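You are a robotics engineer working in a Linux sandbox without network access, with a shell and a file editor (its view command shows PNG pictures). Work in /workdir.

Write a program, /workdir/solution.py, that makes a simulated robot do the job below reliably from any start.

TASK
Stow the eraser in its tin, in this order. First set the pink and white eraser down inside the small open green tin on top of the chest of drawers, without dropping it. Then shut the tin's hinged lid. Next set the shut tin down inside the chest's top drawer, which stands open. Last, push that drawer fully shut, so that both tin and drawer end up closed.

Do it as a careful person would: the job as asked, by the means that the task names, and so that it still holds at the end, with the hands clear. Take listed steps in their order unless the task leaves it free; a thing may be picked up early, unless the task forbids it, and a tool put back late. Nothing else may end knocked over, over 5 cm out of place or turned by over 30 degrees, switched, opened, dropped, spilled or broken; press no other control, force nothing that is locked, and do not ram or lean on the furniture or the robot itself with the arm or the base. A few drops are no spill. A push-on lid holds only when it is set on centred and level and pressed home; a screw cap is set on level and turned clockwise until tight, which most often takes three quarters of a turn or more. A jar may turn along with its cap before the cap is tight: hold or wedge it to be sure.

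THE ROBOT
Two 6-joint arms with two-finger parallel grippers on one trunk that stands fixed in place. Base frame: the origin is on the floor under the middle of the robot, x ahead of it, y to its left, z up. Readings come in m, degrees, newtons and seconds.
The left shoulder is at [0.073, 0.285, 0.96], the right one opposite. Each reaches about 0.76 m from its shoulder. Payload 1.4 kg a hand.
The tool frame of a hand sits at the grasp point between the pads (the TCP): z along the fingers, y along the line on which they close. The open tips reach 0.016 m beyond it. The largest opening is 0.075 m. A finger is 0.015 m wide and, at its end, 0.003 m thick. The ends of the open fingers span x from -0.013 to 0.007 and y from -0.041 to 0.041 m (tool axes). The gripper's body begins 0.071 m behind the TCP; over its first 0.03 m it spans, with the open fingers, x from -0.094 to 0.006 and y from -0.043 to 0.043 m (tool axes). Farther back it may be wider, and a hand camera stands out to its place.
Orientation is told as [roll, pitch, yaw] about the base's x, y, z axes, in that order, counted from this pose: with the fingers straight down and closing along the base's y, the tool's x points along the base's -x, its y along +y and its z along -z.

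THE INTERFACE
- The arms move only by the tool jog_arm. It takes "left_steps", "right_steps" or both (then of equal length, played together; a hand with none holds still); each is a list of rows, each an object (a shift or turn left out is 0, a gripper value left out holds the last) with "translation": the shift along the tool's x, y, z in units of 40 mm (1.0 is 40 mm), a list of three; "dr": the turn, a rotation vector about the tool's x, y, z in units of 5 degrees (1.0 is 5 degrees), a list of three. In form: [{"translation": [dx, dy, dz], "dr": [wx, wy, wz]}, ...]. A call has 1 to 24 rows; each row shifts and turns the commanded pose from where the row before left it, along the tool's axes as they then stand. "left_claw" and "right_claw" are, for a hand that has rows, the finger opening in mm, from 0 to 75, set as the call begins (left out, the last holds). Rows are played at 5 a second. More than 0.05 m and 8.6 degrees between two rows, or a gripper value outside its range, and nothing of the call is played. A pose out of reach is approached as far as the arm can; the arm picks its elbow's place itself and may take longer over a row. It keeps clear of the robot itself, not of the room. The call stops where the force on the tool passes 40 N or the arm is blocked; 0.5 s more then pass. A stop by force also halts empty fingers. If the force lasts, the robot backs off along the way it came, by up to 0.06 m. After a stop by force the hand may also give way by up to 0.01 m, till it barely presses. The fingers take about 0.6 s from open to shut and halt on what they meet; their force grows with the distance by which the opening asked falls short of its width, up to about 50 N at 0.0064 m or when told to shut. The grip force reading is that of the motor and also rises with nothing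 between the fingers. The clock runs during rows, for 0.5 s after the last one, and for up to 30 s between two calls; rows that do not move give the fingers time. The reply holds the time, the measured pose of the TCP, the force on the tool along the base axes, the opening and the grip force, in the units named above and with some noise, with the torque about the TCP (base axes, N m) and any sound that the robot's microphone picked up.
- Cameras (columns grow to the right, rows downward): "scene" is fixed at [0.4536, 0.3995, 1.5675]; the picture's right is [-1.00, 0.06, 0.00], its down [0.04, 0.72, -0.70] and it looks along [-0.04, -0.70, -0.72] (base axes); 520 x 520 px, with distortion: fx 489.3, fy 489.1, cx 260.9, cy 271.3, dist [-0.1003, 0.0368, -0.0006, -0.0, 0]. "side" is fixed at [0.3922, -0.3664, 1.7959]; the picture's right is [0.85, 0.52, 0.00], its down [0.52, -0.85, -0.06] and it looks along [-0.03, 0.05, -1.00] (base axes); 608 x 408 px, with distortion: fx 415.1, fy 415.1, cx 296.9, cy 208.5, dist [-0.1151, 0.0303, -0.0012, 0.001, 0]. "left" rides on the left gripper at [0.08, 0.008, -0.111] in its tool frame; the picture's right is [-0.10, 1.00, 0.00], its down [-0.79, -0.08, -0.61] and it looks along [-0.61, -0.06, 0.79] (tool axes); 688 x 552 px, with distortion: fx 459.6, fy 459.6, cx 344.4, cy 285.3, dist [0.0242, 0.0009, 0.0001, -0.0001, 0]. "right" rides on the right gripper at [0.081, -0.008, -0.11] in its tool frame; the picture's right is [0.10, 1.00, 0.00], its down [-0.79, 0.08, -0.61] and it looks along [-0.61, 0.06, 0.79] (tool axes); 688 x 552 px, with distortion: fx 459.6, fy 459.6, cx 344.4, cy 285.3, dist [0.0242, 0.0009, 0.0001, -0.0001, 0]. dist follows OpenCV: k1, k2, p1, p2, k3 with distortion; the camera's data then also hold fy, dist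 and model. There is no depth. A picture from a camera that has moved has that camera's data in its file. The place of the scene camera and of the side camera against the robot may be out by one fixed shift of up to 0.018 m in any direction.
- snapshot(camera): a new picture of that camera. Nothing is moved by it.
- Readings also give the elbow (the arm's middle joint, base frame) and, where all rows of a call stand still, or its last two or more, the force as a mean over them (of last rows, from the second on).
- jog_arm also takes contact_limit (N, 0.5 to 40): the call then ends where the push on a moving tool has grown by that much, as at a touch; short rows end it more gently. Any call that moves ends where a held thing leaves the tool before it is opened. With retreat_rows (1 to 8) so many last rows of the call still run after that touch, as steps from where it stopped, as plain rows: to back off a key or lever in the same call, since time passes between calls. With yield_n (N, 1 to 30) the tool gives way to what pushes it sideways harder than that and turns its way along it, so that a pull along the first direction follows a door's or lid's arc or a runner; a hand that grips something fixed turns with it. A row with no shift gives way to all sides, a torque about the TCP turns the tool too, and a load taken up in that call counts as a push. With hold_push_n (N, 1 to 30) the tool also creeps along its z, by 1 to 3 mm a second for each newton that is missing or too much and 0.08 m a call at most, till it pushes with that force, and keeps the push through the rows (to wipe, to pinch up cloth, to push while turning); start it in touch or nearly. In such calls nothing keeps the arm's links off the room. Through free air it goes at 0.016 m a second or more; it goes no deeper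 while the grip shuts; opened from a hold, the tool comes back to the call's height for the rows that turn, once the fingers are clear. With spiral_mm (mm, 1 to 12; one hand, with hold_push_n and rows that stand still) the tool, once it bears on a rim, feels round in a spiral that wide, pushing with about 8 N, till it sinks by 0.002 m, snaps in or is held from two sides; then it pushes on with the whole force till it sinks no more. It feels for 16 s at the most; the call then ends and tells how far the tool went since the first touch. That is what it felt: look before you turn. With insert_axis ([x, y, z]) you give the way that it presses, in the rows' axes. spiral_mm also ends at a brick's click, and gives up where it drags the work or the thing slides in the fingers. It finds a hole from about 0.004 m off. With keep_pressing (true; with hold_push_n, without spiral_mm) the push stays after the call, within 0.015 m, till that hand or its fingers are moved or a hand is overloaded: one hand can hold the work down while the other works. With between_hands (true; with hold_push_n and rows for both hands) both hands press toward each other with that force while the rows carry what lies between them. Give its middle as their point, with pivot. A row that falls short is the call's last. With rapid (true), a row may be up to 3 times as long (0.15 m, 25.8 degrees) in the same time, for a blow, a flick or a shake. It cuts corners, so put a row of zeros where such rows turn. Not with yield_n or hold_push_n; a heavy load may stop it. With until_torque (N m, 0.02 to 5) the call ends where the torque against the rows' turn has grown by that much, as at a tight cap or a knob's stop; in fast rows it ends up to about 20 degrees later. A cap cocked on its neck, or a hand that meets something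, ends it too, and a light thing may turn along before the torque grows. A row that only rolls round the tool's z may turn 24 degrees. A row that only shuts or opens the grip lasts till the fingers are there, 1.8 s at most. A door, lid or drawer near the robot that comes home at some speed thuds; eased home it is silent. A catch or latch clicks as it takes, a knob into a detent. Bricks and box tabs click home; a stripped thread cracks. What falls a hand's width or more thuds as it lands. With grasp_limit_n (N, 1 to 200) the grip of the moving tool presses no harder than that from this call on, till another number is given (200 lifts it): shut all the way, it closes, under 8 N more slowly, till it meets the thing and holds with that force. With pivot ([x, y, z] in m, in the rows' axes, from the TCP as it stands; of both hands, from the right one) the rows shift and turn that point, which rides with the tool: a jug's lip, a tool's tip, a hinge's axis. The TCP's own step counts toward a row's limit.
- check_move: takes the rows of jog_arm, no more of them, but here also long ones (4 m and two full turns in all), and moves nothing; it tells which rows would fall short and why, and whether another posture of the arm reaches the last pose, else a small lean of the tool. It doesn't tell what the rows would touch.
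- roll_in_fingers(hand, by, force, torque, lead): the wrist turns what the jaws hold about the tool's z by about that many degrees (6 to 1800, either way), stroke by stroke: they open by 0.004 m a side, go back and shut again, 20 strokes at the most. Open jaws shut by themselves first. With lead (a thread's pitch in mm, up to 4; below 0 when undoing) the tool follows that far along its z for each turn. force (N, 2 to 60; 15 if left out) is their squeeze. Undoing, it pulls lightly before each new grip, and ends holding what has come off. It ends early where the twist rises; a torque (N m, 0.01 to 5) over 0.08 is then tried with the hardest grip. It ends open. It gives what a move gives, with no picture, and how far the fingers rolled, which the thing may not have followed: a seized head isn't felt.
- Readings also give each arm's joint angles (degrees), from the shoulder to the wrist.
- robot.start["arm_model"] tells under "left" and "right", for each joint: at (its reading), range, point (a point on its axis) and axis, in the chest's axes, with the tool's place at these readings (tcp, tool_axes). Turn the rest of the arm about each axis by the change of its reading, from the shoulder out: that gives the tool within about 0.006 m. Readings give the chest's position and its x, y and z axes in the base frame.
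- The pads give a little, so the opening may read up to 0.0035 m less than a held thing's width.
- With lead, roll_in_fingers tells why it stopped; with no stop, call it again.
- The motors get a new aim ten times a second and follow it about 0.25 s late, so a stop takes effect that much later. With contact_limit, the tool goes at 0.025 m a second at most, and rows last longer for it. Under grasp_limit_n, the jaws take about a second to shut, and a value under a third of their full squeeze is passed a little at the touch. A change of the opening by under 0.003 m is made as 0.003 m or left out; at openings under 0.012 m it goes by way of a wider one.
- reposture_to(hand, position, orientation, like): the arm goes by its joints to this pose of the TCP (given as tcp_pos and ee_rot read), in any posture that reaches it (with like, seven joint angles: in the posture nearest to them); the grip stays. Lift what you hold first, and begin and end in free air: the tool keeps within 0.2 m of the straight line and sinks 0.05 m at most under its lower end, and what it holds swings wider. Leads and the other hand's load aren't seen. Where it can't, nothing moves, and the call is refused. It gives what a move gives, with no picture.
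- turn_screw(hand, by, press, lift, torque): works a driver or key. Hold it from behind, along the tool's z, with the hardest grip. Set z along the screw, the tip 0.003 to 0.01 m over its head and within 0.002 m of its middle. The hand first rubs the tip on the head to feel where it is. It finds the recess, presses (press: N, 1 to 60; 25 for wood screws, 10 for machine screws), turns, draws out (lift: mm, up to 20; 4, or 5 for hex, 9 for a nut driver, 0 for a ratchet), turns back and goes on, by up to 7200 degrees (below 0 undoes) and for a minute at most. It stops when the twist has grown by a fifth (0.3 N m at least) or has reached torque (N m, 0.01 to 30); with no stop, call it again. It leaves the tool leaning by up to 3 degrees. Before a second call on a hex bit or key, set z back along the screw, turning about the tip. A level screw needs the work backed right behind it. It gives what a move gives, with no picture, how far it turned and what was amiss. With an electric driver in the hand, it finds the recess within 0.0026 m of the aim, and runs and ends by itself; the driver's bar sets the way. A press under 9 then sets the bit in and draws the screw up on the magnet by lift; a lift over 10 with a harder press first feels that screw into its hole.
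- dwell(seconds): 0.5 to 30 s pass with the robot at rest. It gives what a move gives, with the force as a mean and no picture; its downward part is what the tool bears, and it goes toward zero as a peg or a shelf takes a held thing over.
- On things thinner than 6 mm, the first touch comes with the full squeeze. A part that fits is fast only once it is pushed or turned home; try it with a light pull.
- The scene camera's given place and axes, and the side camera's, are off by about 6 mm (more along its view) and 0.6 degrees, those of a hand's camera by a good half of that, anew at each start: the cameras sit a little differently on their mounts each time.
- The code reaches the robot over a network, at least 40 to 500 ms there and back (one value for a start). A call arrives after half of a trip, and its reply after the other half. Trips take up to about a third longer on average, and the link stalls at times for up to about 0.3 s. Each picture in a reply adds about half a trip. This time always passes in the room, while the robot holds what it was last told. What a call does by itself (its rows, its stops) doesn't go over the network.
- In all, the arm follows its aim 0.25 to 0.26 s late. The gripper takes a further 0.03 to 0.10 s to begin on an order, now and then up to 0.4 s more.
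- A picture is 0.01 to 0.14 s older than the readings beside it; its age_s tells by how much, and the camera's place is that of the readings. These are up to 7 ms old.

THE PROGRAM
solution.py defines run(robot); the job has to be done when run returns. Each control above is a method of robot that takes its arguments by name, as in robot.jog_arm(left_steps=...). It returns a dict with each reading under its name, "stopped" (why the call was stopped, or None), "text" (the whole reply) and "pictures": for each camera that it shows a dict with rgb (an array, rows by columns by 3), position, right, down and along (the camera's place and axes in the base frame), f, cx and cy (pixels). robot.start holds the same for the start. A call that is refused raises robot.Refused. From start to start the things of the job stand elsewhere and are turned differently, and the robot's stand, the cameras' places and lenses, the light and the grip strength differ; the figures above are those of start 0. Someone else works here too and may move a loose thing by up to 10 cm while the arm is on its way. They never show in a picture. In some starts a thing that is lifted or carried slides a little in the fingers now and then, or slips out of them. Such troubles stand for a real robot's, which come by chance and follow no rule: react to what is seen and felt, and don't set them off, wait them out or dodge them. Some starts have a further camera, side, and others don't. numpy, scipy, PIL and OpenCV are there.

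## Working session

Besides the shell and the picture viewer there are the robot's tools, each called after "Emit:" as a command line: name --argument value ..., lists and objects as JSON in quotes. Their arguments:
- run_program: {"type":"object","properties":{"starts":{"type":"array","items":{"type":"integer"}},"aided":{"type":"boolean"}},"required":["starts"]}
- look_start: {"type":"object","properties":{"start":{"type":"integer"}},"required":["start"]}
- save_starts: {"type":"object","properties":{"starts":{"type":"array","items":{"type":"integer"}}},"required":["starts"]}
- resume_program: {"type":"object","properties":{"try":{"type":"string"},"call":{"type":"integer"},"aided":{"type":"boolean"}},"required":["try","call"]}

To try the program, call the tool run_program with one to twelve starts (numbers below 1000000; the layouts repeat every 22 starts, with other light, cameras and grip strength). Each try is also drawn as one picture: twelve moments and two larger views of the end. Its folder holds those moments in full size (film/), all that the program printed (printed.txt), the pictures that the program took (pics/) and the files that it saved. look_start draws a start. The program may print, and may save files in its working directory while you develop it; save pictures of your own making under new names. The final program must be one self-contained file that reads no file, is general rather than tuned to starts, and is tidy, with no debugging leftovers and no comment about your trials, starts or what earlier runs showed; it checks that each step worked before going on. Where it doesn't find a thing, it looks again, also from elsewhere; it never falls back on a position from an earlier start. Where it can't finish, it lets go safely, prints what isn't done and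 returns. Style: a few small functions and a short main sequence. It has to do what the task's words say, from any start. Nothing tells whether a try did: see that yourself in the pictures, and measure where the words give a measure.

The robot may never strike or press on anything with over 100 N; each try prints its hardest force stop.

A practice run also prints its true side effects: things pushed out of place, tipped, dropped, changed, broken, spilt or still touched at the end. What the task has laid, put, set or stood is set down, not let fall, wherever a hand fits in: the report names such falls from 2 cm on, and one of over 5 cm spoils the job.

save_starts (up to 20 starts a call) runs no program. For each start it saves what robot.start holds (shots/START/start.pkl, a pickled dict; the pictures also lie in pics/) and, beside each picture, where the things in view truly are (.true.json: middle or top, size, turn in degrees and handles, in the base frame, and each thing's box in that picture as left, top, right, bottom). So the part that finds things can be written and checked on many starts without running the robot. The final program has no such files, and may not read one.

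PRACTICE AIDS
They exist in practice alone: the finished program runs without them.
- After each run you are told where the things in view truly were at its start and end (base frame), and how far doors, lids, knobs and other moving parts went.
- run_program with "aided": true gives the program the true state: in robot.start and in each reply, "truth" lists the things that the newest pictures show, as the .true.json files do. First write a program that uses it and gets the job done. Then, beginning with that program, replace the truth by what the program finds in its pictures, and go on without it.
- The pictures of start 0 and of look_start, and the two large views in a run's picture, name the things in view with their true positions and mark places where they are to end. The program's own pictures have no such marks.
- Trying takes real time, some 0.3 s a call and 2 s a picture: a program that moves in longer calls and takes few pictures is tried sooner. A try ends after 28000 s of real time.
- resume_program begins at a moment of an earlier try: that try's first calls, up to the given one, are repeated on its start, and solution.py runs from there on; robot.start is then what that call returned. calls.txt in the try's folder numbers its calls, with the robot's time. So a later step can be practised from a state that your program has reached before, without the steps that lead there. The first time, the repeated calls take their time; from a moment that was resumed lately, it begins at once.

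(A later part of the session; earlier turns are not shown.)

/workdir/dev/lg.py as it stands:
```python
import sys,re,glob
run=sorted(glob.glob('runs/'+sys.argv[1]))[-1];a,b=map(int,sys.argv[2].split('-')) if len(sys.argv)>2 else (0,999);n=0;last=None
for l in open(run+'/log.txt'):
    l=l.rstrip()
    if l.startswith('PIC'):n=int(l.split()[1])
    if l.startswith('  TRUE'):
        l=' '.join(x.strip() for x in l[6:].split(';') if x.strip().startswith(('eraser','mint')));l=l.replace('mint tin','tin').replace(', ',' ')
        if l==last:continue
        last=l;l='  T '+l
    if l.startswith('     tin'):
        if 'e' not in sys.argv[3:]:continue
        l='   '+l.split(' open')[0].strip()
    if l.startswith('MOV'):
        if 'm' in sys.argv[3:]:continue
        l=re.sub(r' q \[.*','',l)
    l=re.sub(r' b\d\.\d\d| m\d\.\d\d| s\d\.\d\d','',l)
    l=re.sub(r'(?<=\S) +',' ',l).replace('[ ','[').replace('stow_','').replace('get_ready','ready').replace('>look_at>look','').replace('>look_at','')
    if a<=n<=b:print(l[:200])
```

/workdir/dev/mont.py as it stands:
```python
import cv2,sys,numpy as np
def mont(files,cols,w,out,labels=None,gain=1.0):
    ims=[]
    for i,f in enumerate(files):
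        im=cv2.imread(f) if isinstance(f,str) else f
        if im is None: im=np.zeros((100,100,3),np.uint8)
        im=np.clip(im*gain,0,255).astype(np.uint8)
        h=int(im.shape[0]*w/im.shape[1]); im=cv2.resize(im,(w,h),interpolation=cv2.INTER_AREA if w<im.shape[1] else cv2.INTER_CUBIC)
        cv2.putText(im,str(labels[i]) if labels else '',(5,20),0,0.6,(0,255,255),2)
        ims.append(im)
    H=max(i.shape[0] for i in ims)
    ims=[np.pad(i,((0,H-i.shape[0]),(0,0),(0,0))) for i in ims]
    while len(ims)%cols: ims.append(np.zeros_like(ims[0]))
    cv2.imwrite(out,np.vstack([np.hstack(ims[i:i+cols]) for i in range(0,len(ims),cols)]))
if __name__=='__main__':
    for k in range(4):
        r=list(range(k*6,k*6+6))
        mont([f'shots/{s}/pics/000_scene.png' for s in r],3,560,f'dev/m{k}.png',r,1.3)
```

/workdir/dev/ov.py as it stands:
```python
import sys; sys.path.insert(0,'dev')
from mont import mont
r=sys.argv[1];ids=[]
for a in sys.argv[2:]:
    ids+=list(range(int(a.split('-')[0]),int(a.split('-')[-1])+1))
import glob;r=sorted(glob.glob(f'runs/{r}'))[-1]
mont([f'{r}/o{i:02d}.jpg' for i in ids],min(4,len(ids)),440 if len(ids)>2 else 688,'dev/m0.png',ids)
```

Emit:
run_program --starts '[110,111,112,113,114,115,117,118]' --aided true

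```text
start 110: the program ran to its end; ended at 745 s after 430 calls; force stops 0; side effects: eraser tipped; mint tin tipped; mint tin lid is still touched; picture: runs/020_start110/film.png
truly, at the start (base frame, m): eraser middle [0.369, -0.628, 0.806], turned 113.0 degrees; mint tin top [0.468, -0.501, 0.802], turned 14.0 degrees; mint tin lid middle [0.465, -0.465, 0.849], turned to 105.0 degrees (shut 0.0, open 105.0); mint tin middle [0.468, -0.501, 0.813], turned 4.0 degrees; top chest drawer inside top [0.5, -0.26, 0.653], turned -135.0 degrees; top chest drawer middle [0.458, -0.217, 0.679], slid to 0.17 (shut 0.0, open 0.343); stapler middle [0.622, -0.552, 0.816], turned 145.0 degrees; mug middle [0.502, -0.672, 0.847], turned 165.0 degrees; face towel middle [0.636, -0.296, 0.803], its own corners [[0.841, -0.292, 0.803], [0.64, -0.1, 0.806], [0.44, -0.3, 0.803], [0.646, -0.491, 0.803]], 100% lying open; stapler arm middle [0.621, -0.551, 0.841], turned to -0.0 degrees (shut 0.0, open 9.0)
truly, at the end (base frame, m): eraser middle [0.522, -0.33, 0.878], turned 174.0 degrees; mint tin top [0.525, -0.319, 0.882], turned -1.0 degrees; mint tin lid middle [0.52, -0.352, 0.92], turned to 59.9 degrees (shut 0.0, open 105.0); mint tin middle [0.524, -0.328, 0.888], turned -6.0 degrees; top chest drawer inside top [0.5, -0.26, 0.653], turned -135.0 degrees; top chest drawer middle [0.458, -0.217, 0.679], slid to 0.17 (shut 0.0, open 0.343); face towel middle [0.636, -0.296, 0.803], its own corners [[0.841, -0.292, 0.803], [0.64, -0.1, 0.806], [0.44, -0.3, 0.803], [0.646, -0.491, 0.803]], 100% lying open; stapler arm middle [0.621, -0.551, 0.841], turned to -0.0 degrees (shut 0.0, open 9.0); stapler middle [0.622, -0.552, 0.816], turned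 145.0 degrees; mug middle [0.502, -0.672, 0.847], turned 165.0 degrees; hairbrush middle [0.635, -0.126, 0.673], turned -135.0 degrees; wash bowl middle [0.75, -0.064, 0.83], turned 135.0 degrees; paint box middle [0.891, -0.254, 0.808], turned -135.0 degrees; second chest drawer middle [0.577, -0.337, 0.515], slid to 0.0 (shut 0.0, open 0.343)
truly, parts that move: mint tin lid turns from 0 (shut) to 105 (open) degrees: 105 at the start, -0 to 105 on the way, 59.9 at the end; top chest drawer slides from 0 (shut) to 343 (open) mm: 170 at the start, 170 to 170 on the way, 170 at the end; stapler arm turns from 0 (shut) to 9 (open) degrees: -0 at the start, -0 to -0 on the way, -0 at the end; second chest drawer slides from 0 (shut) to 343 (open) mm: 0 at the start, 0 to 0 on the way, 0 at the end
Trying again: the eraser slipped out of the fingers
Trying again: the tin slipped out of the fingers
Trying again: the tin is not to be seen
Trying again: the tin is not to be seen
Trying again: the tin is not to be seen
Trying again: the tin is not to be seen
Trying again: the tin is not to be seen
Trying again: the tin is not to be seen
Trying again: the tin is not to be seen
Not done: set the tin down in the drawer, push the drawer shut

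start 111: the program ran to its end; ended at 218 s after 109 calls; force stops 0; side effects: eraser was dropped, not set down; picture: runs/020_start111/film.png
truly, at the start (base frame, m): eraser middle [0.622, -0.345, 0.806], turned -56.0 degrees; mint tin top [0.533, -0.24, 0.802], turned 176.0 degrees; mint tin lid middle [0.524, -0.275, 0.849], turned to 105.0 degrees (shut 0.0, open 105.0); mint tin middle [0.533, -0.24, 0.813], turned 166.0 degrees; top chest drawer inside top [0.537, -0.03, 0.653], turned -90.0 degrees; top chest drawer middle [0.477, -0.03, 0.679], slid to 0.17 (shut 0.0, open 0.343); face towel middle [0.66, 0.04, 0.803], its own corners [[0.801, 0.188, 0.803], [0.524, 0.182, 0.806], [0.523, -0.101, 0.803], [0.804, -0.091, 0.803]], 100% lying open; wash bowl middle [0.575, 0.285, 0.83], turned 180.0 degrees
truly, at the end (base frame, m): mint tin top [0.594, -0.131, 0.654], turned 100.0 degrees; top chest drawer middle [0.647, -0.03, 0.679], slid to -0.0 (shut 0.0, open 0.343); face towel middle [0.66, 0.04, 0.803], its own corners [[0.801, 0.188, 0.803], [0.524, 0.182, 0.806], [0.523, -0.101, 0.803], [0.804, -0.091, 0.803]], 100% lying open; wash bowl middle [0.575, 0.285, 0.83], turned 180.0 degrees; hairbrush middle [0.709, 0.16, 0.673], turned -90.0 degrees; stapler middle [0.83, -0.15, 0.816], turned -170.0 degrees; second chest drawer middle [0.647, -0.03, 0.515], slid to 0.0 (shut 0.0, open 0.343); stapler arm middle [0.829, -0.151, 0.841], turned to -0.0 degrees (shut 0.0, open 9.0); sponge middle [0.791, 0.447, 1.066]
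truly, parts that move: mint tin lid turns from 0 (shut) to 105 (open) degrees: 105 at the start, -0 to 105 on the way, -0 at the end; top chest drawer slides from 0 (shut) to 343 (open) mm: 170 at the start, -0 to 170 on the way, -0 at the end; stapler arm turns from 0 (shut) to 9 (open) degrees: -0 at the start, -0 to -0 on the way, -0 at the end; second chest drawer slides from 0 (shut) to 343 (open) mm: 0 at the start, 0 to 0 on the way, 0 at the end
Trying again: the eraser slipped out of the fingers
Trying again: the tin slipped out of the fingers
Done: the eraser is in the shut tin, and the tin in the shut drawer.

start 112: the program ran to its end; ended at 532 s after 428 calls; force stops 0; side effects: mint tin is still touched; mint tin lid is still touched; picture: runs/020_start112/film.png
truly, at the start (base frame, m): eraser middle [0.368, -0.706, 0.806], turned 171.0 degrees; mint tin top [0.429, -0.55, 0.802], turned -9.0 degrees; mint tin lid middle [0.44, -0.516, 0.849], turned to 105.0 degrees (shut 0.0, open 105.0); mint tin middle [0.429, -0.55, 0.813], turned -19.0 degrees; top chest drawer inside top [0.5, -0.33, 0.653], turned -135.0 degrees; top chest drawer middle [0.458, -0.288, 0.679], slid to 0.17 (shut 0.0, open 0.343); mug middle [0.502, -0.742, 0.847], turned 165.0 degrees
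truly, at the end (base frame, m): mint tin top [0.327, -0.369, 0.909], turned -3.0 degrees; mint tin lid middle [0.326, -0.369, 0.938], turned to 0.0 degrees (shut 0.0, open 105.0); mint tin middle [0.326, -0.369, 0.92], turned -13.0 degrees; top chest drawer inside top [0.5, -0.33, 0.653], turned -135.0 degrees; top chest drawer middle [0.458, -0.288, 0.679], slid to 0.17 (shut 0.0, open 0.343); face towel middle [0.636, -0.367, 0.803], its own corners [[0.841, -0.362, 0.803], [0.64, -0.171, 0.806], [0.44, -0.371, 0.803], [0.646, -0.562, 0.803]], 100% lying open; stapler middle [0.622, -0.622, 0.816], turned 145.0 degrees; stapler arm middle [0.621, -0.621, 0.841], turned to -0.0 degrees (shut 0.0, open 9.0); hairbrush middle [0.635, -0.196, 0.673], turned -135.0 degrees; mug middle [0.502, -0.742, 0.847], turned 165.0 degrees
truly, parts that move: mint tin lid turns from 0 (shut) to 105 (open) degrees: 105 at the start, -0 to 105 on the way, 0 at the end; top chest drawer slides from 0 (shut) to 343 (open) mm: 170 at the start, 170 to 170 on the way, 170 at the end; stapler arm turns from 0 (shut) to 9 (open) degrees: -0 at the start, -0 to -0 on the way, -0 at the end; second chest drawer slides from 0 (shut) to 343 (open) mm: 0 at the start, 0 to 0 on the way, 0 at the end
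Trying again: the eraser slipped out of the fingers
Trying again: the tin slipped out of the fingers
Trying again: the tin is not to be seen
Trying again: the tin is not to be seen
Trying again: the tin is not to be seen
Trying again: the tin is not to be seen
Trying again: the tin is not to be seen
Trying again: the tin is not to be seen
Trying again: the tin is not to be seen
Not done: set the tin down in the drawer, push the drawer shut

start 113: the program ran to its end; ended at 593 s after 349 calls; force stops 0; side effects: eraser tipped; mint tin is still touched; mint tin lid is still touched; picture: runs/020_start113/film.png
truly, at the start (base frame, m): eraser middle [0.405, -0.48, 0.806], turned 80.0 degrees; mint tin top [0.449, -0.35, 0.802], turned 151.0 degrees; mint tin lid middle [0.427, -0.378, 0.849], turned to 105.0 degrees (shut 0.0, open 105.0); mint tin middle [0.449, -0.35, 0.813], turned 141.0 degrees; top chest drawer inside top [0.571, -0.189, 0.653], turned -135.0 degrees; top chest drawer middle [0.528, -0.147, 0.679], slid to 0.17 (shut 0.0, open 0.343); mug middle [0.573, -0.601, 0.847], turned 165.0 degrees; stapler middle [0.693, -0.481, 0.816], turned 145.0 degrees; stapler arm middle [0.692, -0.48, 0.841], turned to -0.0 degrees (shut 0.0, open 9.0)
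truly, at the end (base frame, m): mint tin top [0.41, -0.224, 0.888], turned -157.0 degrees; mint tin lid middle [0.411, -0.224, 0.917], turned to 0.0 degrees (shut 0.0, open 105.0); mint tin middle [0.41, -0.224, 0.899], turned -167.0 degrees; top chest drawer inside top [0.571, -0.189, 0.653], turned -135.0 degrees; top chest drawer middle [0.528, -0.147, 0.679], slid to 0.17 (shut 0.0, open 0.343); face towel middle [0.707, -0.226, 0.803], its own corners [[0.912, -0.221, 0.803], [0.711, -0.029, 0.806], [0.51, -0.229, 0.803], [0.716, -0.421, 0.803]], 100% lying open; stapler middle [0.693, -0.481, 0.816], turned 145.0 degrees; stapler arm middle [0.692, -0.48, 0.841], turned to -0.0 degrees (shut 0.0, open 9.0); hairbrush middle [0.706, -0.055, 0.673], turned -135.0 degrees; mug middle [0.573, -0.601, 0.847], turned 165.0 degrees
truly, parts that move: mint tin lid turns from 0 (shut) to 105 (open) degrees: 105 at the start, -0 to 105 on the way, 0 at the end; top chest drawer slides from 0 (shut) to 343 (open) mm: 170 at the start, 170 to 170 on the way, 170 at the end; stapler arm turns from 0 (shut) to 9 (open) degrees: -0 at the start, -0 to -0 on the way, -0 at the end; second chest drawer slides from 0 (shut) to 343 (open) mm: 0 at the start, 0 to 0 on the way, 0 at the end
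Trying again: the eraser slipped out of the fingers
Trying again: the tin slipped out of the fingers
Trying again: the tin is not to be seen
Trying again: the tin is not to be seen
Trying again: the arm finds no way to grip the tin
Trying again: the arm finds no way to grip the tin
Trying again: the tin is not to be seen
Trying again: the arm finds no way to grip the tin
Trying again: the arm finds no way to grip the tin
Not done: set the tin down in the drawer, push the drawer shut

start 114: the program ran to its end; ended at 331 s after 145 calls; force stops 0; side effects: none; picture: runs/020_start114/film.png
truly, at the start (base frame, m): eraser middle [0.464, -0.478, 0.806], turned 16.0 degrees; mint tin top [0.578, -0.429, 0.802], turned -30.0 degrees; mint tin lid middle [0.602, -0.401, 0.849], turned to 105.0 degrees (shut 0.0, open 105.0); mint tin middle [0.578, -0.429, 0.813], turned -40.0 degrees; top chest drawer inside top [0.571, -0.26, 0.653], turned -135.0 degrees; top chest drawer middle [0.528, -0.217, 0.679], slid to 0.17 (shut 0.0, open 0.343)
truly, at the end (base frame, m): eraser middle [0.58, -0.43, 0.81], turned -41.0 degrees; mint tin top [0.579, -0.427, 0.802], turned -31.0 degrees; mint tin lid middle [0.579, -0.427, 0.831], turned to 1.9 degrees (shut 0.0, open 105.0); mint tin middle [0.579, -0.427, 0.813], turned -41.0 degrees; top chest drawer inside top [0.571, -0.26, 0.653], turned -135.0 degrees; top chest drawer middle [0.528, -0.217, 0.679], slid to 0.17 (shut 0.0, open 0.343); stapler arm middle [0.692, -0.551, 0.841], turned to -0.0 degrees (shut 0.0, open 9.0); stapler middle [0.693, -0.552, 0.816], turned 145.0 degrees; face towel middle [0.707, -0.296, 0.803], its own corners [[0.912, -0.292, 0.803], [0.711, -0.1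, 0.806], [0.51, -0.3, 0.803], [0.716, -0.491, 0.803]], 100% lying open; mug middle [0.573, -0.672, 0.847], turned 165.0 degrees; hairbrush middle [0.706, -0.126, 0.673], turned -135.0 degrees
truly, parts that move: mint tin lid turns from 0 (shut) to 105 (open) degrees: 105 at the start, 1.9 to 105 on the way, 1.9 at the end; top chest drawer slides from 0 (shut) to 343 (open) mm: 170 at the start, 170 to 170 on the way, 170 at the end; stapler arm turns from 0 (shut) to 9 (open) degrees: -0 at the start, -0 to -0 on the way, -0 at the end; second chest drawer slides from 0 (shut) to 343 (open) mm: 0 at the start, 0 to 0 on the way, 0 at the end
Trying again: the eraser slipped out of the fingers
Trying again: the tin does not keep still
Not done: shut the lid, set the tin down in the drawer, push the drawer shut

start 115: the program ran to its end; ended at 512 s after 222 calls; force stops 0; side effects: none; picture: runs/020_start115/film.png
truly, at the start (base frame, m): eraser middle [0.272, -0.674, 0.806], turned -82.0 degrees; mint tin top [0.233, -0.501, 0.802], turned 80.0 degrees; mint tin lid middle [0.2, -0.488, 0.849], turned to 105.0 degrees (shut 0.0, open 105.0); mint tin middle [0.233, -0.501, 0.813], turned 70.0 degrees; top chest drawer inside top [0.429, -0.33, 0.653], turned -135.0 degrees; top chest drawer middle [0.387, -0.288, 0.679], slid to 0.17 (shut 0.0, open 0.343); mug middle [0.431, -0.742, 0.847], turned 165.0 degrees; stapler arm middle [0.55, -0.621, 0.841], turned to -0.0 degrees (shut 0.0, open 9.0); stapler middle [0.552, -0.622, 0.816], turned 145.0 degrees
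truly, at the end (base frame, m): eraser middle [0.235, -0.522, 0.824], turned -109.0 degrees; mint tin top [0.233, -0.501, 0.802], turned 79.0 degrees; mint tin lid middle [0.2, -0.488, 0.849], turned to 105.0 degrees (shut 0.0, open 105.0); mint tin middle [0.233, -0.501, 0.813], turned 69.0 degrees; top chest drawer inside top [0.429, -0.33, 0.653], turned -135.0 degrees; top chest drawer middle [0.387, -0.288, 0.679], slid to 0.17 (shut 0.0, open 0.343); mug middle [0.431, -0.742, 0.847], turned 165.0 degrees; stapler middle [0.552, -0.622, 0.816], turned 145.0 degrees; stapler arm middle [0.55, -0.621, 0.841], turned to -0.0 degrees (shut 0.0, open 9.0); face towel middle [0.566, -0.367, 0.803], its own corners [[0.771, -0.362, 0.803], [0.57, -0.171, 0.806], [0.369, -0.371, 0.803], [0.575, -0.562, 0.803]], 100% lying open
truly, parts that move: mint tin lid turns from 0 (shut) to 105 (open) degrees: 105 at the start, 104.9 to 105 on the way, 105 at the end; top chest drawer slides from 0 (shut) to 343 (open) mm: 170 at the start, 170 to 170 on the way, 170 at the end; stapler arm turns from 0 (shut) to 9 (open) degrees: -0 at the start, -0 to -0 on the way, -0 at the end
Trying again: the eraser slipped out of the fingers
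Trying again: the eraser is not to be seen
Trying again: the eraser is not to be seen
Trying again: the eraser is not to be seen
Trying again: the eraser is not to be seen
Trying again: the eraser is not to be seen
Trying again: the eraser is not to be seen
Trying again: the eraser is not to be seen
Not done: set the eraser down in the tin, shut the lid, set the tin down in the drawer, push the drawer shut

start 117: the program ran to its end; ended at 189 s after 90 calls; force stops 0; side effects: eraser was dropped, not set down; picture: runs/020_start117/film.png
truly, at the start (base frame, m): eraser middle [0.621, -0.328, 0.806], turned -126.0 degrees; mint tin top [0.517, -0.232, 0.802], turned 7.0 degrees; mint tin lid middle [0.519, -0.196, 0.849], turned to 105.0 degrees (shut 0.0, open 105.0); mint tin middle [0.517, -0.232, 0.813], turned -3.0 degrees; top chest drawer inside top [0.537, -0.03, 0.653], turned -90.0 degrees; top chest drawer middle [0.477, -0.03, 0.679], slid to 0.17 (shut 0.0, open 0.343); wash bowl middle [0.575, 0.285, 0.83], turned 180.0 degrees; hairbrush middle [0.538, 0.16, 0.673], turned -90.0 degrees; face towel middle [0.66, 0.04, 0.803], its own corners [[0.801, 0.188, 0.803], [0.524, 0.182, 0.806], [0.523, -0.101, 0.803], [0.804, -0.091, 0.803]], 100% lying open
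truly, at the end (base frame, m): eraser middle [0.596, -0.13, 0.663], turned -90.0 degrees; mint tin lid middle [0.597, -0.129, 0.683], turned to -0.0 degrees (shut 0.0, open 105.0); mint tin middle [0.597, -0.129, 0.666], turned 90.0 degrees; top chest drawer middle [0.647, -0.03, 0.679], slid to -0.0 (shut 0.0, open 0.343); face towel middle [0.66, 0.04, 0.803], its own corners [[0.801, 0.188, 0.803], [0.524, 0.182, 0.806], [0.523, -0.101, 0.803], [0.804, -0.091, 0.803]], 100% lying open; wash bowl middle [0.575, 0.285, 0.83], turned 180.0 degrees; hairbrush middle [0.709, 0.16, 0.673], turned -90.0 degrees; stapler middle [0.83, -0.15, 0.816], turned -170.0 degrees; second chest drawer middle [0.647, -0.03, 0.515], slid to 0.0 (shut 0.0, open 0.343); stapler arm middle [0.829, -0.151, 0.841], turned to -0.0 degrees (shut 0.0, open 9.0)
truly, parts that move: mint tin lid turns from 0 (shut) to 105 (open) degrees: 105 at the start, -0 to 105 on the way, -0 at the end; top chest drawer slides from 0 (shut) to 343 (open) mm: 170 at the start, 0 to 170 on the way, -0 at the end; stapler arm turns from 0 (shut) to 9 (open) degrees: -0 at the start, -0 to -0 on the way, -0 at the end; second chest drawer slides from 0 (shut) to 343 (open) mm: 0 at the start, 0 to 0 on the way, 0 at the end; third chest drawer slides from 0 (shut) to 343 (open) mm: 0 at the start, 0 to 0 on the way, 0 at the end
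Trying again: the eraser slipped out of the fingers
Trying again: the tin slipped out of the fingers
Done: the eraser is in the shut tin, and the tin in the shut drawer.

start 118: the program ran to its end; ended at 250 s after 148 calls; force stops 0; side effects: mint tin is still touched; mint tin lid is still touched; picture: runs/020_start118/film.png
truly, at the start (base frame, m): eraser middle [0.539, -0.257, 0.806], turned 49.0 degrees; mint tin top [0.533, -0.143, 0.802], turned 173.0 degrees; mint tin lid middle [0.522, -0.178, 0.849], turned to 105.0 degrees (shut 0.0, open 105.0); mint tin middle [0.533, -0.143, 0.813], turned 163.0 degrees; top chest drawer inside top [0.537, -0.03, 0.653], turned -90.0 degrees; top chest drawer middle [0.477, -0.03, 0.679], slid to 0.17 (shut 0.0, open 0.343); wash bowl middle [0.575, 0.285, 0.83], turned 180.0 degrees; hairbrush middle [0.538, 0.16, 0.673], turned -90.0 degrees; face towel middle [0.66, 0.04, 0.803], its own corners [[0.801, 0.188, 0.803], [0.524, 0.182, 0.806], [0.523, -0.101, 0.803], [0.804, -0.091, 0.803]], 100% lying open
truly, at the end (base frame, m): eraser middle [0.354, 0.209, 0.903], turned 95.0 degrees; mint tin top [0.359, 0.218, 0.9], turned -75.0 degrees; mint tin lid middle [0.35, 0.208, 0.925], turned to -0.0 degrees (shut 0.0, open 105.0); mint tin middle [0.355, 0.214, 0.91], turned -84.0 degrees; top chest drawer middle [0.477, -0.03, 0.679], slid to 0.17 (shut 0.0, open 0.343); wash bowl middle [0.575, 0.285, 0.83], turned 180.0 degrees; hairbrush middle [0.538, 0.16, 0.673], turned -90.0 degrees; face towel middle [0.66, 0.04, 0.803], its own corners [[0.801, 0.188, 0.803], [0.524, 0.182, 0.806], [0.523, -0.101, 0.803], [0.804, -0.091, 0.803]], 100% lying open
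truly, parts that move: mint tin lid turns from 0 (shut) to 105 (open) degrees: 105 at the start, -0 to 105 on the way, -0 at the end; top chest drawer slides from 0 (shut) to 343 (open) mm: 170 at the start, 170 to 170 on the way, 170 at the end; stapler arm turns from 0 (shut) to 9 (open) degrees: -0 at the start, -0 to -0 on the way, -0 at the end; second chest drawer slides from 0 (shut) to 343 (open) mm: 0 at the start, 0 to 0 on the way, 0 at the end
Trying again: the eraser slipped out of the fingers
Trying again: the tin slipped out of the fingers
Trying again: the tin is not to be seen
Trying again: row 1 steps farther than a row can; nothing moved
Trying again: row 1 steps farther than a row can; nothing moved
Trying again: row 1 steps farther than a row can; nothing moved
Trying again: row 1 steps farther than a row can; nothing moved
Trying again: row 1 steps farther than a row can; nothing moved
Trying again: row 1 steps farther than a row can; nothing moved
Not done: set the tin down in the drawer, push the drawer shut
```

```bash
cd /workdir; grep FAULT runs/020*/log.txt | sed 's/runs.020_start//;s/.log.txt:FAULT//'; python dev/lg.py 020_start114 17-34 e | cut -c1-160
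```

```text
110 eraser (0, 0.46412535408843714) [ 207.9 -352.3   31.6]
110 tin (1, 0.6678837833509166) [  17.5 -137.1   42.8]
111 eraser (2, 0.4335101072047275) [  34.3 -208.7   81.2]
111 tin (1, 0.43101646180901687) [   2.9 -136.5   52.1]
112 eraser (0, 0.6406688199996093) [ 211.9 -364.2   34. ]
112 tin (0, 0.3623905420116488) [ 144.9 -211.4   20.2]
113 eraser (1, 0.6827536498827865) [ 101.2 -249.6  112.6]
113 tin (1, 0.49937543726744943) [   2.4 -149.    41.2]
114 eraser (2, 0.33784798160917334) [ 166.6 -113.    80.1]
115 eraser (1, 0.8785211167438611) [  49.8 -265.7   86.6]
117 eraser (1, 0.9636010960704255) [  19.1 -209.1   96.3]
117 tin (0, 0.49026754398800887) [  20.8 -207.8   27.1]
118 eraser (2, 0.8045204841498252) [  39.2 -110.8   62.7]
118 tin (0, 0.3716724893637554) [  39.2 -112.3   27.9]
PIC 17 right shut_lid>look 1.4s seen et steady 57 e71/84 t83/121 c9/18 e0.93 t0.74
   tin [175.5 -114.8 0.0|0.0 0.0 4.5|105.4] er [176.0 -115.7 0.7|0.0 0.0 4.6|0.0]
MOV shut_lid t84 ok at [169.3 -54. 122.5] [-11.1 3.8 139. ] err [0.7 1.4 2.5] F [-10.8 -9. -3.7] w 0.0
PIC 18 right shut_lid>look 2.1s seen ct steady c 45 t13/15 c15/18 e0.00 t-0.72
   tin [184.4 -59.7 0.0|0.0 0.0 -177.5|44.9] er [175.8 -115.7 0.7|0.0 0.0 4.6|0.0]
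PIC 19 scene survey 0.6s seen ce steady ce 7 e11/18 c140/143 e0.60 t0.00
   tin [184.7 -59.7 0.0|0.0 0.0 -177.6|45.2] er [176.7 -115.9 1.3|0.0 0.0 4.6|0.0]
MOV shut_lid t88 ok at [187.8 -124. 122.7] [-10.4 2.1 137. ] err [2.7 -1.9 2.7] F [8. 6.3 3.5] w 0.0
PIC 20 right shut_lid>look 0.9s seen cet steady ce 61 e52/72 t101/123 c15/21 e0.88 t-0.71
   tin [175.9 -115.2 0.0|0.0 0.0 -356.3|103.5] er [176.8 -115.1 1.2|0.0 0.0 4.4|0.0]
MOV shut_lid t90 ok at [165.5 -56.5 112.1] [-10.3 3.3 138.5] err [-4. -0.7 -8.4] F [-9.6 -8.5 -3.8] w 0.0
PIC 21 right shut_lid>look 0.6s seen et steady 81 e46/65 t84/116 c7/18 e0.93 t0.77
   tin [178.8 -103.9 0.0|0.0 0.0 -355.4|104.1] er [180.5 -104.7 1.5|0.0 0.0 4.8|0.0]
MOV shut_lid t92 ok at [168.6 -48.3 115.7] [-13.3 4.8 139. ] err [-1.8 -3. -4.4] F [-1.8 -3. -1. ] w 0.0
PIC 22 right shut_lid>look 0.6s seen cet steady cet 14 e82/83 t104/130 c19/19 e0.94 t0.81
   tin [177.7 -104.7 0.0|0.0 0.0 -355.4|104.3] er [179.3 -105.5 1.8|0.0 0.0 4.8|0.0]
MOV shut_lid t95 ok at [169.2 -44.5 73.1] [-13.7 4.7 139.2] err [-0.1 1.5 -1.9] F [11.5 9.6 1.4] w 0.0
MOV shut_lid t99 ok at [176.9 -115.1 65.5] [-14.3 4.8 138.5] err [2. -1. 1.2] F [4.9 3.5 -0.1] w 0.0
MOV shut_lid t102 ok at [178. -120.7 48. ] [-14.8 5.1 138.6] err [2.4 0.1 3.9] F [1.1 1.1 0.9] w 0.0
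MOV shut_lid>rise t104 ok at [179.9 -121.1 90.4] [-15.2 5.1 138.6] err [1.9 -0.5 0.5] F [7.1 4.5 -0.8] w 0.0
GRIP shut_lid 71.0 w 70.7
MOV shut_lid>find t110 ok at [141.5 -126.5 133.2] [0.1 -18.2 30.8] err [-0.1 -0.1 3.3] F [-0.1 -0. 0.6] w 70.7
  T eraser: [0.58 -0.43 0.81] yaw -41.0 tilt 0 tin lid: 13.7 tin: [0.579 -0.427 0.813] yaw -40.0 tilt 0
PIC 23 right shut_lid>find 1.1s seen ct steady c 17 t92/98 c21/27 t0.85
   tin [172.5 -110.8 0.0|0.0 0.0 -355.7|14.2] er [179.3 -103.9 1.9|0.0 0.0 5.0|0.0]
MOV shut_lid>find t114 ok at [148. -124. 130.5] [-11.4 -4. 101.1] err [-0.8 1. 0.5] F [-9.9 -6.5 -3.3] w 70.7
PIC 24 right shut_lid>find 0.5s seen ct steady ct 12 t80/89 c14/18 t0.89
   tin [173.9 -110.2 0.0|0.0 0.0 -356.0|14.2] er [179.2 -104.5 1.9|0.0 0.0 4.9|0.0]
MOV shut_lid>find t120 ok at [150.1 -125.4 128.7] [11.1 -3.9 -39.7] err [-0. -1.1 -1.3] F [-12.1 -5.3 -4.1] w 70.7
PIC 25 right shut_lid>find 0.3s seen ct steady ct 16 t66/73 c11/11 t0.94
   tin [173.7 -110.1 0.0|0.0 0.0 -356.1|14.1] er [179.2 -104.9 1.9|0.0 0.0 4.8|0.0]
GRIP shut_lid 0.0 w 0.3
MOV shut_lid t128 ok at [163.8 -50.1 118.3] [15.3 -4.7 -41.7] err [-2.4 1.1 -1.6] F [-8.9 -6.3 -2.6] w 0.3
PIC 26 right shut_lid>look 0.4s seen t steady t 21 t91/100 c9/9 t0.92
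   tin [173.6 -110.0 0.0|0.0 0.0 -356.2|14.6] er [179.4 -105.0 1.9|0.0 0.0 4.9|0.0]
MOV shut_lid t131 ok at [165. -53.8 67.7] [13.3 -4.5 -41.8] err [-0.8 -2.5 -7.4] F [0.9 -0.4 0.4] w 0.3
MOV shut_lid t135 ok at [171.6 -119.4 64. ] [14.2 -4.5 -41.9] err [1. 0. -0.4] F [1.8 1.9 -0.9] w 0.3
MOV shut_lid t138 ok at [174.4 -125. 50.2] [15. -4.9 -41.8] err [3.1 1.1 6.2] F [0.8 0.8 0.2] w 0.3
MOV shut_lid>rise t140 ok at [174.7 -125.4 89.9] [15.1 -4.8 -41.6] err [0.3 -0.3 -0.1] F [-0.3 -0.1 -1.1] w 0.3
GRIP shut_lid 71.0 w 70.6
MOV shut_lid>find t145 ok at [137. -130.8 131.8] [-0.3 -18. 30.8] err [-0.3 0.8 1.9] F [5.1 2.1 0.1] w 70.6
PIC 27 right shut_lid>find 0.5s seen ct steady c 7 t99/110 c24/26 t0.89
   tin [173.3 -112.9 0.0|0.0 0.0 -355.8|14.2] er [179.4 -104.4 1.9|0.0 0.0 4.9|0.0]
MOV shut_lid>find t149 ok at [151.3 -126.8 133.7] [-12. -4.5 100.6] err [1.7 0.1 3.9] F [-0.5 -0.4 1.2] w 70.6
PIC 28 right shut_lid>find 0.3s seen ct steady ct 15 t79/89 c18/20 t0.91
   tin [174.6 -112.3 0.0|0.0 0.0 -356.3|14.4] er [179.3 -104.7 1.9|0.0 0.0 4.8|0.0]
MOV shut_lid>find t154 ok at [149.6 -127. 129.7] [11. -3.8 -39.8] err [-1.1 -0.7 -0.4] F [-2.1 -2. -0.2] w 70.6
PIC 29 right shut_lid>find 0.4s seen t steady t 11 t69/77 c10/10 t0.93
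   tin [174.3 -111.4 0.0|0.0 0.0 -356.3|14.2] er [179.3 -104.6 1.9|0.0 0.0 4.8|0.0]
GRIP shut_lid 0.0 w 0.0
MOV shut_lid t163 ok at [167.3 -52.7 117.2] [15.3 -4.8 -41.9] err [0.4 -0.2 -2.7] F [-10.4 -6.4 -3.9] w 0.0
PIC 30 right shut_lid>look 0.5s seen t steady t 26 t89/98 c9/9 t0.92
   tin [174.3 -111.2 0.0|0.0 0.0 -356.3|14.6] er [179.4 -104.6 1.9|0.0 0.0 4.9|0.0]
MOV shut_lid t165 ok at [165.4 -51.3 71.4] [13.8 -4.5 -41.8] err [-1.5 1.1 -3.6] F [7.3 4.5 1.8] w 0.0
MOV shut_lid t169 ok at [171.7 -121.5 63.1] [13.8 -4.6 -42.3] err [0.5 -0.9 -1.3] F [6.4 3.8 0. ] w 0.0
MOV shut_lid t172 ok at [173.6 -128. 46.8] [14.5 -4.7 -42. ] err [1.8 -0.8 2.7] F [-0.8 -0.2 1.2] w 0.0
MOV shut_lid>rise t174 ok at [174.9 -128.1 88.1] [14.3 -4.7 -42. ] err [1.4 -0. -1.8] F [0.3 0.3 -2.4] w 0.0
GRIP shut_lid 71.0 w 70.2
MOV shut_lid>find t179 ok at [139.1 -134. 133.3] [-0.2 -18.3 30.3] err [1.1 -1.5 3.4] F [4.6 2.2 -0.3] w 70.2
  T eraser: [0.58 -0.43 0.81] yaw -41.0 tilt 0 tin lid: 12.0 tin: [0.579 -0.427 0.813] yaw -40.0 tilt 0
PIC 31 right shut_lid>find 0.2s seen ct steady c 8 t92/101 c21/26 t0.89
   tin [173.9 -113.8 0.0|0.0 0.0 -356.0|12.3] er [179.4 -104.4 1.8|0.0 0.0 4.9|0.0]
MOV shut_lid>find t183 ok at [149.1 -127.4 131.5] [-11.5 -4.2 100.8] err [-1. 0.2 1.4] F [-1.4 -0.3 0.3] w 70.2
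PIC 32 right shut_lid>find 0.3s seen ct steady ct 13 t83/90 c18/19 t0.89
   tin [174.7 -113.2 0.0|0.0 0.0 -356.6|12.6] er [179.3 -104.5 1.9|0.0 0.0 4.8|0.0]
MOV shut_lid>find t188 ok at [151.3 -127.4 128.5] [11.2 -3.8 -40.5] err [0.5 -0.3 -1.6] F [3.7 2.6 2.2] w 70.2
PIC 33 right shut_lid>find 0.3s seen t steady t 11 t53/63 c8/10 t0.94
   tin [174.5 -112.1 0.0|0.0 0.0 -356.5|12.3] er [179.3 -104.5 1.9|0.0 0.0 4.8|0.0]
GRIP shut_lid 0.0 w 0.0
MOV shut_lid t197 ok at [164. -52.9 114.5] [14.1 -4.7 -42. ] err [-3.1 0.4 -5.6] F [-2.4 -2. -2.4] w 0.0
PIC 34 right shut_lid>look 0.2s seen t steady t 18 t85/95 c8/8 t0.91
   tin [174.6 -111.9 0.0|0.0 0.0 -356.5|12.8] er [179.4 -104.5 1.8|0.0 0.0 4.9|0.0]
MOV shut_lid t199 ok at [169.4 -52.3 78.4] [14.8 -4.7 -42.2] err [2. 0.8 3.7] F [12.6 8.4 1.8] w 0.0
MOV shut_lid t203 ok at [170.4 -122.9 62. ] [14.3 -4.7 -41.9] err [-1.1 -1.7 -2.4] F [6.4 3.2 -0.3] w 0.0
MOV shut_lid t206 ok at [170.5 -128.4 43. ] [14.3 -4.9 -42. ] err [-1.5 -0.5 -1.2] F [2.8 1.3 0.4] w 0.0
MOV shut_lid>rise t208 ok at [170.1 -128.9 87.4] [14.4 -5. -42. ] err [-0.4 -0.4 -2.6] F [0.4 -0.1 -1.9] w 0.0
GRIP shut_lid 71.0 w 70.6
MOV shut_lid>find t213 ok at [137.4 -132.8 130.6] [0.1 -18.1 30.4] err [-0.7 0.4 0.6] F [2.6 0.9 0.5] w 70.6
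  T eraser: [0.58 -0.43 0.81] yaw -41.0 tilt 0 tin lid: 6.5 tin: [0.579 -0.427 0.813] yaw -40.0 tilt 0
```

```bash
cd /workdir; python dev/lg.py 020_start114 8-16 e | cut -c1-160; python dev/ov.py 020_start114 14-21
```

```text
PIC 8 right ready 0.6s seen cet steady cet 12 e21/22 t59/61 c97/97 e0.91 m-0.60 t0.91
   tin [173.8 -113.5 0.0|0.0 0.0 4.1|105.0] er [127.8 -229.9 0.0|0.0 0.0 60.7|0.0]
PIC 9 scene ready>survey 0.6s seen cet steady cet 1 e18/18 t30/33 c153/153 e0.85 t0.82
   tin [173.9 -113.4 0.0|0.0 0.0 4.1|105.0] er [127.8 -229.8 0.0|0.0 0.0 60.7|0.0]
CHEST ['scene', 'right'] [520.0 -225.0 800.0|0.0 0.0 -45.4|170.0] diff [-0.8 3.1 0.0|0.0 0.0 0.0|-1.1] 1.5s
GRIP eraser 46.0 w 46.1
MOV eraser>pick_up t42 ok at [121.3 -235.6 90.3] [-0.1 -9.6 60.6] err [-2.9 0.9 0.2] F [-3. -0.8 -1.6] w 46.1
PIC 10 right eraser>pick_up>look 0.5s seen cet steady cet 9 e83/83 t60/61 c49/51 e0.89 t0.91
   tin [174.0 -113.2 0.0|0.0 0.0 3.9|105.2] er [127.7 -229.6 0.0|0.0 0.0 60.9|0.0]
MOV eraser>pick_up t46 ok at [127.3 -237. 56.3] [-0.4 -10. 60.8] err [3.2 -0.8 1.4] F [0.7 0.4 1.7] w 46.1
PIC 11 right eraser>pick_up>look 1.4s seen et steady et 8 e87/89 t49/50 e0.90 t0.68
   tin [174.1 -113.1 0.0|0.0 0.0 3.9|105.3] er [127.8 -229.5 0.0|0.0 0.0 60.9|0.0]
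MOV eraser>pick_up t51 ok at [123.6 -236.4 29.9] [-0.1 -10.4 60.9] err [-0.5 -0.4 1.9] F [2.5 0.5 2. ] w 46.1
MOV eraser>pick_up t52 ok at [121.5 -237.5 17.2] [0.6 -9.5 60.7] err [-2.5 -1.4 -3.1] F [-2.6 -0.6 1.3] w 46.1
GRIP eraser>pick_up 0.0 w 21.8
MOV eraser>pick_up t57 ok at [124.5 -235.7 41.8] [0.4 -9.9 60.8] err [0.5 0.4 -3.3] F [-0.8 0.1 -3.2] w 21.8
  T eraser: [0.467 -0.482 0.83] yaw 16.0 tilt 1 tin lid: 105.0 tin: [0.578 -0.429 0.813] yaw -40.0 tilt 0
PIC 12 right eraser>pick_up>look 0.5s seen e steady 22 e42/42 t0.00
   tin [174.1 -113.1 0.0|0.0 0.0 3.9|105.3] er [6.5 -4.1 -20.0|1.3 7.8 -0.4|0.0]
MOV eraser>set_down t60 ok at [162.3 -113.2 90.7] [10.8 -7.9 2.8] err [-2.6 0.1 -3.4] F [-2.8 -2.6 -2.9] w 21.8
  T eraser: [0.572 -0.433 0.878] yaw -41.0 tilt 11 tin lid: 105.0 tin: [0.578 -0.429 0.813] yaw -40.0 tilt 0
PIC 13 right eraser>set_down>look 1.1s seen et steady et 14 e42/42 t125/129 c2/2 t0.90
   tin [174.2 -112.8 0.0|0.0 0.0 4.0|105.4] er [6.5 -4.2 -20.0|1.3 7.6 -0.1|0.1]
FAULT eraser (2, 0.33784798160917334) [166.6 -113. 80.1]
MOV eraser>set_down t66 STOP at [165. -113. 73.8] [10.9 -7.6 2.6] err [-0.5 -0.3 9.9] F [6.4 2.9 0.2] w 0.0
  T eraser: [0.58 -0.431 0.81] yaw -41.0 tilt 0 tin lid: 104.7 tin: [0.578 -0.428 0.813] yaw -40.0 tilt 0
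PIC 14 scene survey 0.7s seen ct steady ct 1 t30/33 c153/153 e0.00 t0.66
   tin [174.2 -112.8 0.0|0.0 0.0 4.0|105.4] er [174.1 -112.9 0.0|0.0 0.0 3.9|0.0]
GRIP eraser 46.0 w 45.8
MOV eraser>find t70 ok at [154.2 -122. 139.3] [5.6 -13.1 9.9] err [3.6 4.7 9.8] F [0.3 -0.6 -2.4] w 45.8
PIC 15 right eraser>find 2.0s seen cet steady cet 9 e66/71 t152/164 c16/16 e0.91 t0.79
   tin [174.2 -112.8 0.0|0.0 0.0 4.0|105.3] er [178.9 -112.3 0.2|0.0 0.0 4.2|0.0]
GRIP shut_lid 0.0 w 0.0
MOV shut_lid t80 ok at [167.2 -52.2 128. ] [-11.1 3.9 138.8] err [-0.7 0.9 7.9] F [2. 0.9 2.1] w 0.0
PIC 16 right shut_lid>look 0.7s seen cet steady c 49 e49/67 t92/110 c17/17 e0.95 t0.81
   tin [179.6 -105.5 0.0|0.0 0.0 4.3|105.3] er [181.0 -106.2 0.6|0.0 0.0 4.4|0.0]
MOV shut_lid t82 ok at [168.8 -48.3 105.6] [-12.1 4.5 139.1] err [-2.3 -1.1 -14.8] F [11.3 10.2 2.8] w 0.0
```

View /workdir/dev/m0.png

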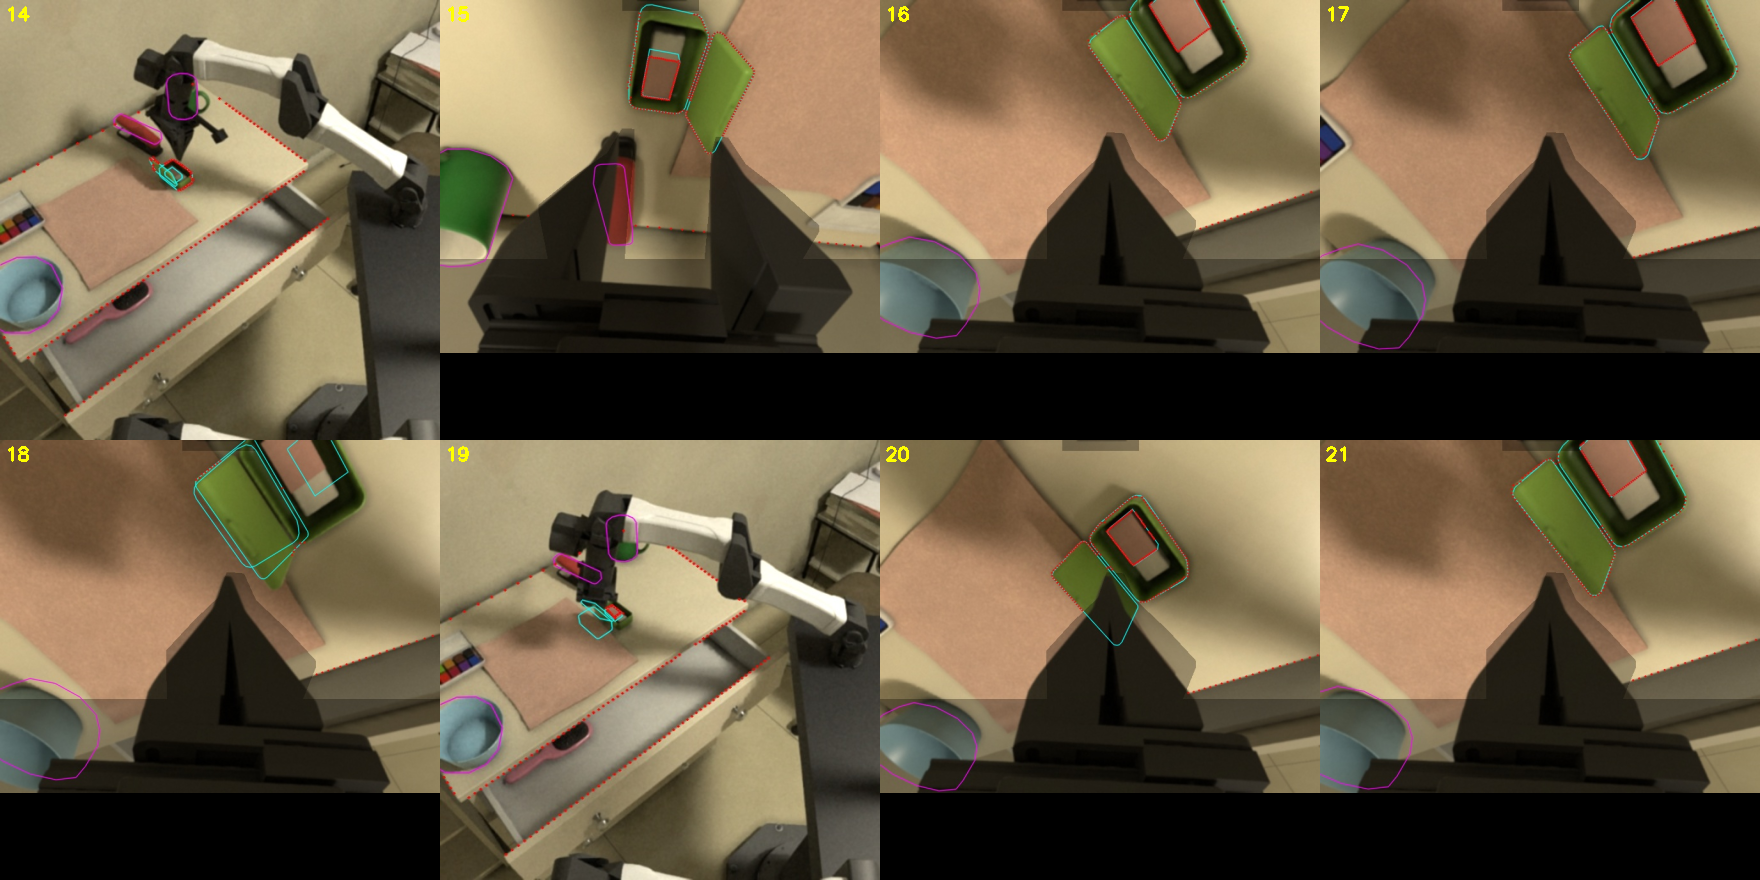

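```bash
cd /workdir; grep -A1 "^PIC [1-7] " runs/020_start114/log.txt | cut -c1-230 | sed 's/tin \[.*open//'; python dev/ov.py 020_start114 2 12; for d in runs/019* runs/020*; do echo ${d:5} $(grep -o " f[0-9]*/[0-9]*" $d/log.txt | head -3) $(grep -o "mt \[[^]]*\]" $d/log.txt | tail -1); done
```

```text
PIC 1 scene get_ready>survey 1.1s seen cet steady cet 2 e18/18 t31/32 c110/114 b-0.67 e-0.84 m-0.78 s-0.84 t-0.81
      0.1709 dq [0. 0. 0. 0. 0. 0.] mt [0. 0. 0.] vw [0.  0.  0.1]
--
PIC 2 scene get_ready>find>look_at>look>survey 0.6s seen cet steady cet 2 e16/18 t31/33 c146/147 e0.86 t0.80
      0.1709 dq [0. 0. 0. 0. 0. 0.] mt [0. 0. 0.] vw [-0.  0.  0.]
PIC 3 right get_ready>find>look_at>look 0.7s seen ft steady ft 19 f67/80 t146/162 c2/4 b0.00 e0.00 m0.00 s0.00 t-0.88
      0.1707 dq [-0.1  2.   0.2  1.2 -1.2 -1.2] mt [-6.7  5.7 -4.8] vw [-0.2 -0.  -0. ]
--
PIC 4 scene get_ready>find>look_at>look>survey 0.8s seen cet steady cet 2 e15/18 t30/32 c154/154 e0.86 t0.79
      0.1708 dq [-0.1  2.   0.2  1.2 -1.3 -1.3] mt [-6.7  5.7 -4.8] vw [0.1 0.  0. ]
PIC 5 right get_ready>find>look_at>look 0.7s seen ct steady ct 12 t117/130 c14/15 b0.00 e0.00 m0.00 s0.58 t0.90
      0.1709 dq [ 0.3  0.6  2.9  0.1 -1.1 -0.4] mt [-6.8  5.5 -4.6] vw [-0.3  1.7 -0.3]
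--
PIC 6 right get_ready>find>look_at>look 0.7s seen cet steady cet 30 e70/72 t96/111 c11/14 b0.00 e0.93 m0.00 s0.00 t0.96
      0.1712 dq [ 1.6  1.8  0.3  1.6 -0.7  1.3] mt [-6.6  5.  -4.3] vw [-3.3  0.7 -0.7]
--
PIC 7 right get_ready>look_at>look 1.2s seen c steady c 4 c34/35 b0.00 e0.00 m0.77 s0.87 t0.00
      0.1711 dq [ 0.9  1.3  1.3  1.3 -0.8  0.3] mt [-6.6  5.3 -4.3] vw [0.3 0.1 0.2]
019_start148 f105/117 mt [ 0.3 -0.7 -2. ]
019_start150 f104/118 mt [-0.8 -0.3 4. ]
019_start151 f103/119 mt [2.1 2.5 1.4]
019_start152 f104/118 mt [ 2.3 0.1 -1. ]
019_start154 f106/119 mt [4. 0.5 3.6]
019_start155 f105/119 mt [0.4 0.1 0.8]
019_start156 f103/108 mt [-2.1 -2.3 -5.3]
019_start158 f99/119 mt [2.8 1.8 1.1]
019_start159 f103/119 mt [ 0.6 -2.6 -0.4]
019_start162 f105/120 mt [-2.3 -0.6 0.2]
019_start165 f94/110 mt [ 1.5 0.7 -2. ]
019_start167 f78/85 mt [ 1. -5.6 -3.5]
020_start110 f104/119 mt [-0. 0.5 3.8]
020_start111 f109/117 mt [-0.1 -1.3 -0.6]
020_start112 f104/114 mt [-0.5 -0.3 4. ]
020_start113 f106/119 mt [0.8 1.4 6.9]
020_start114 f67/80 mt [-6.8 4.5 -1.6]
020_start115 f105/119 mt [0.6 0.8 5.6]
020_start117 f108/119 mt [1.6 1.8 2.2]
020_start118 f103/119 mt [-0.3 -2.1 -2.3]
```

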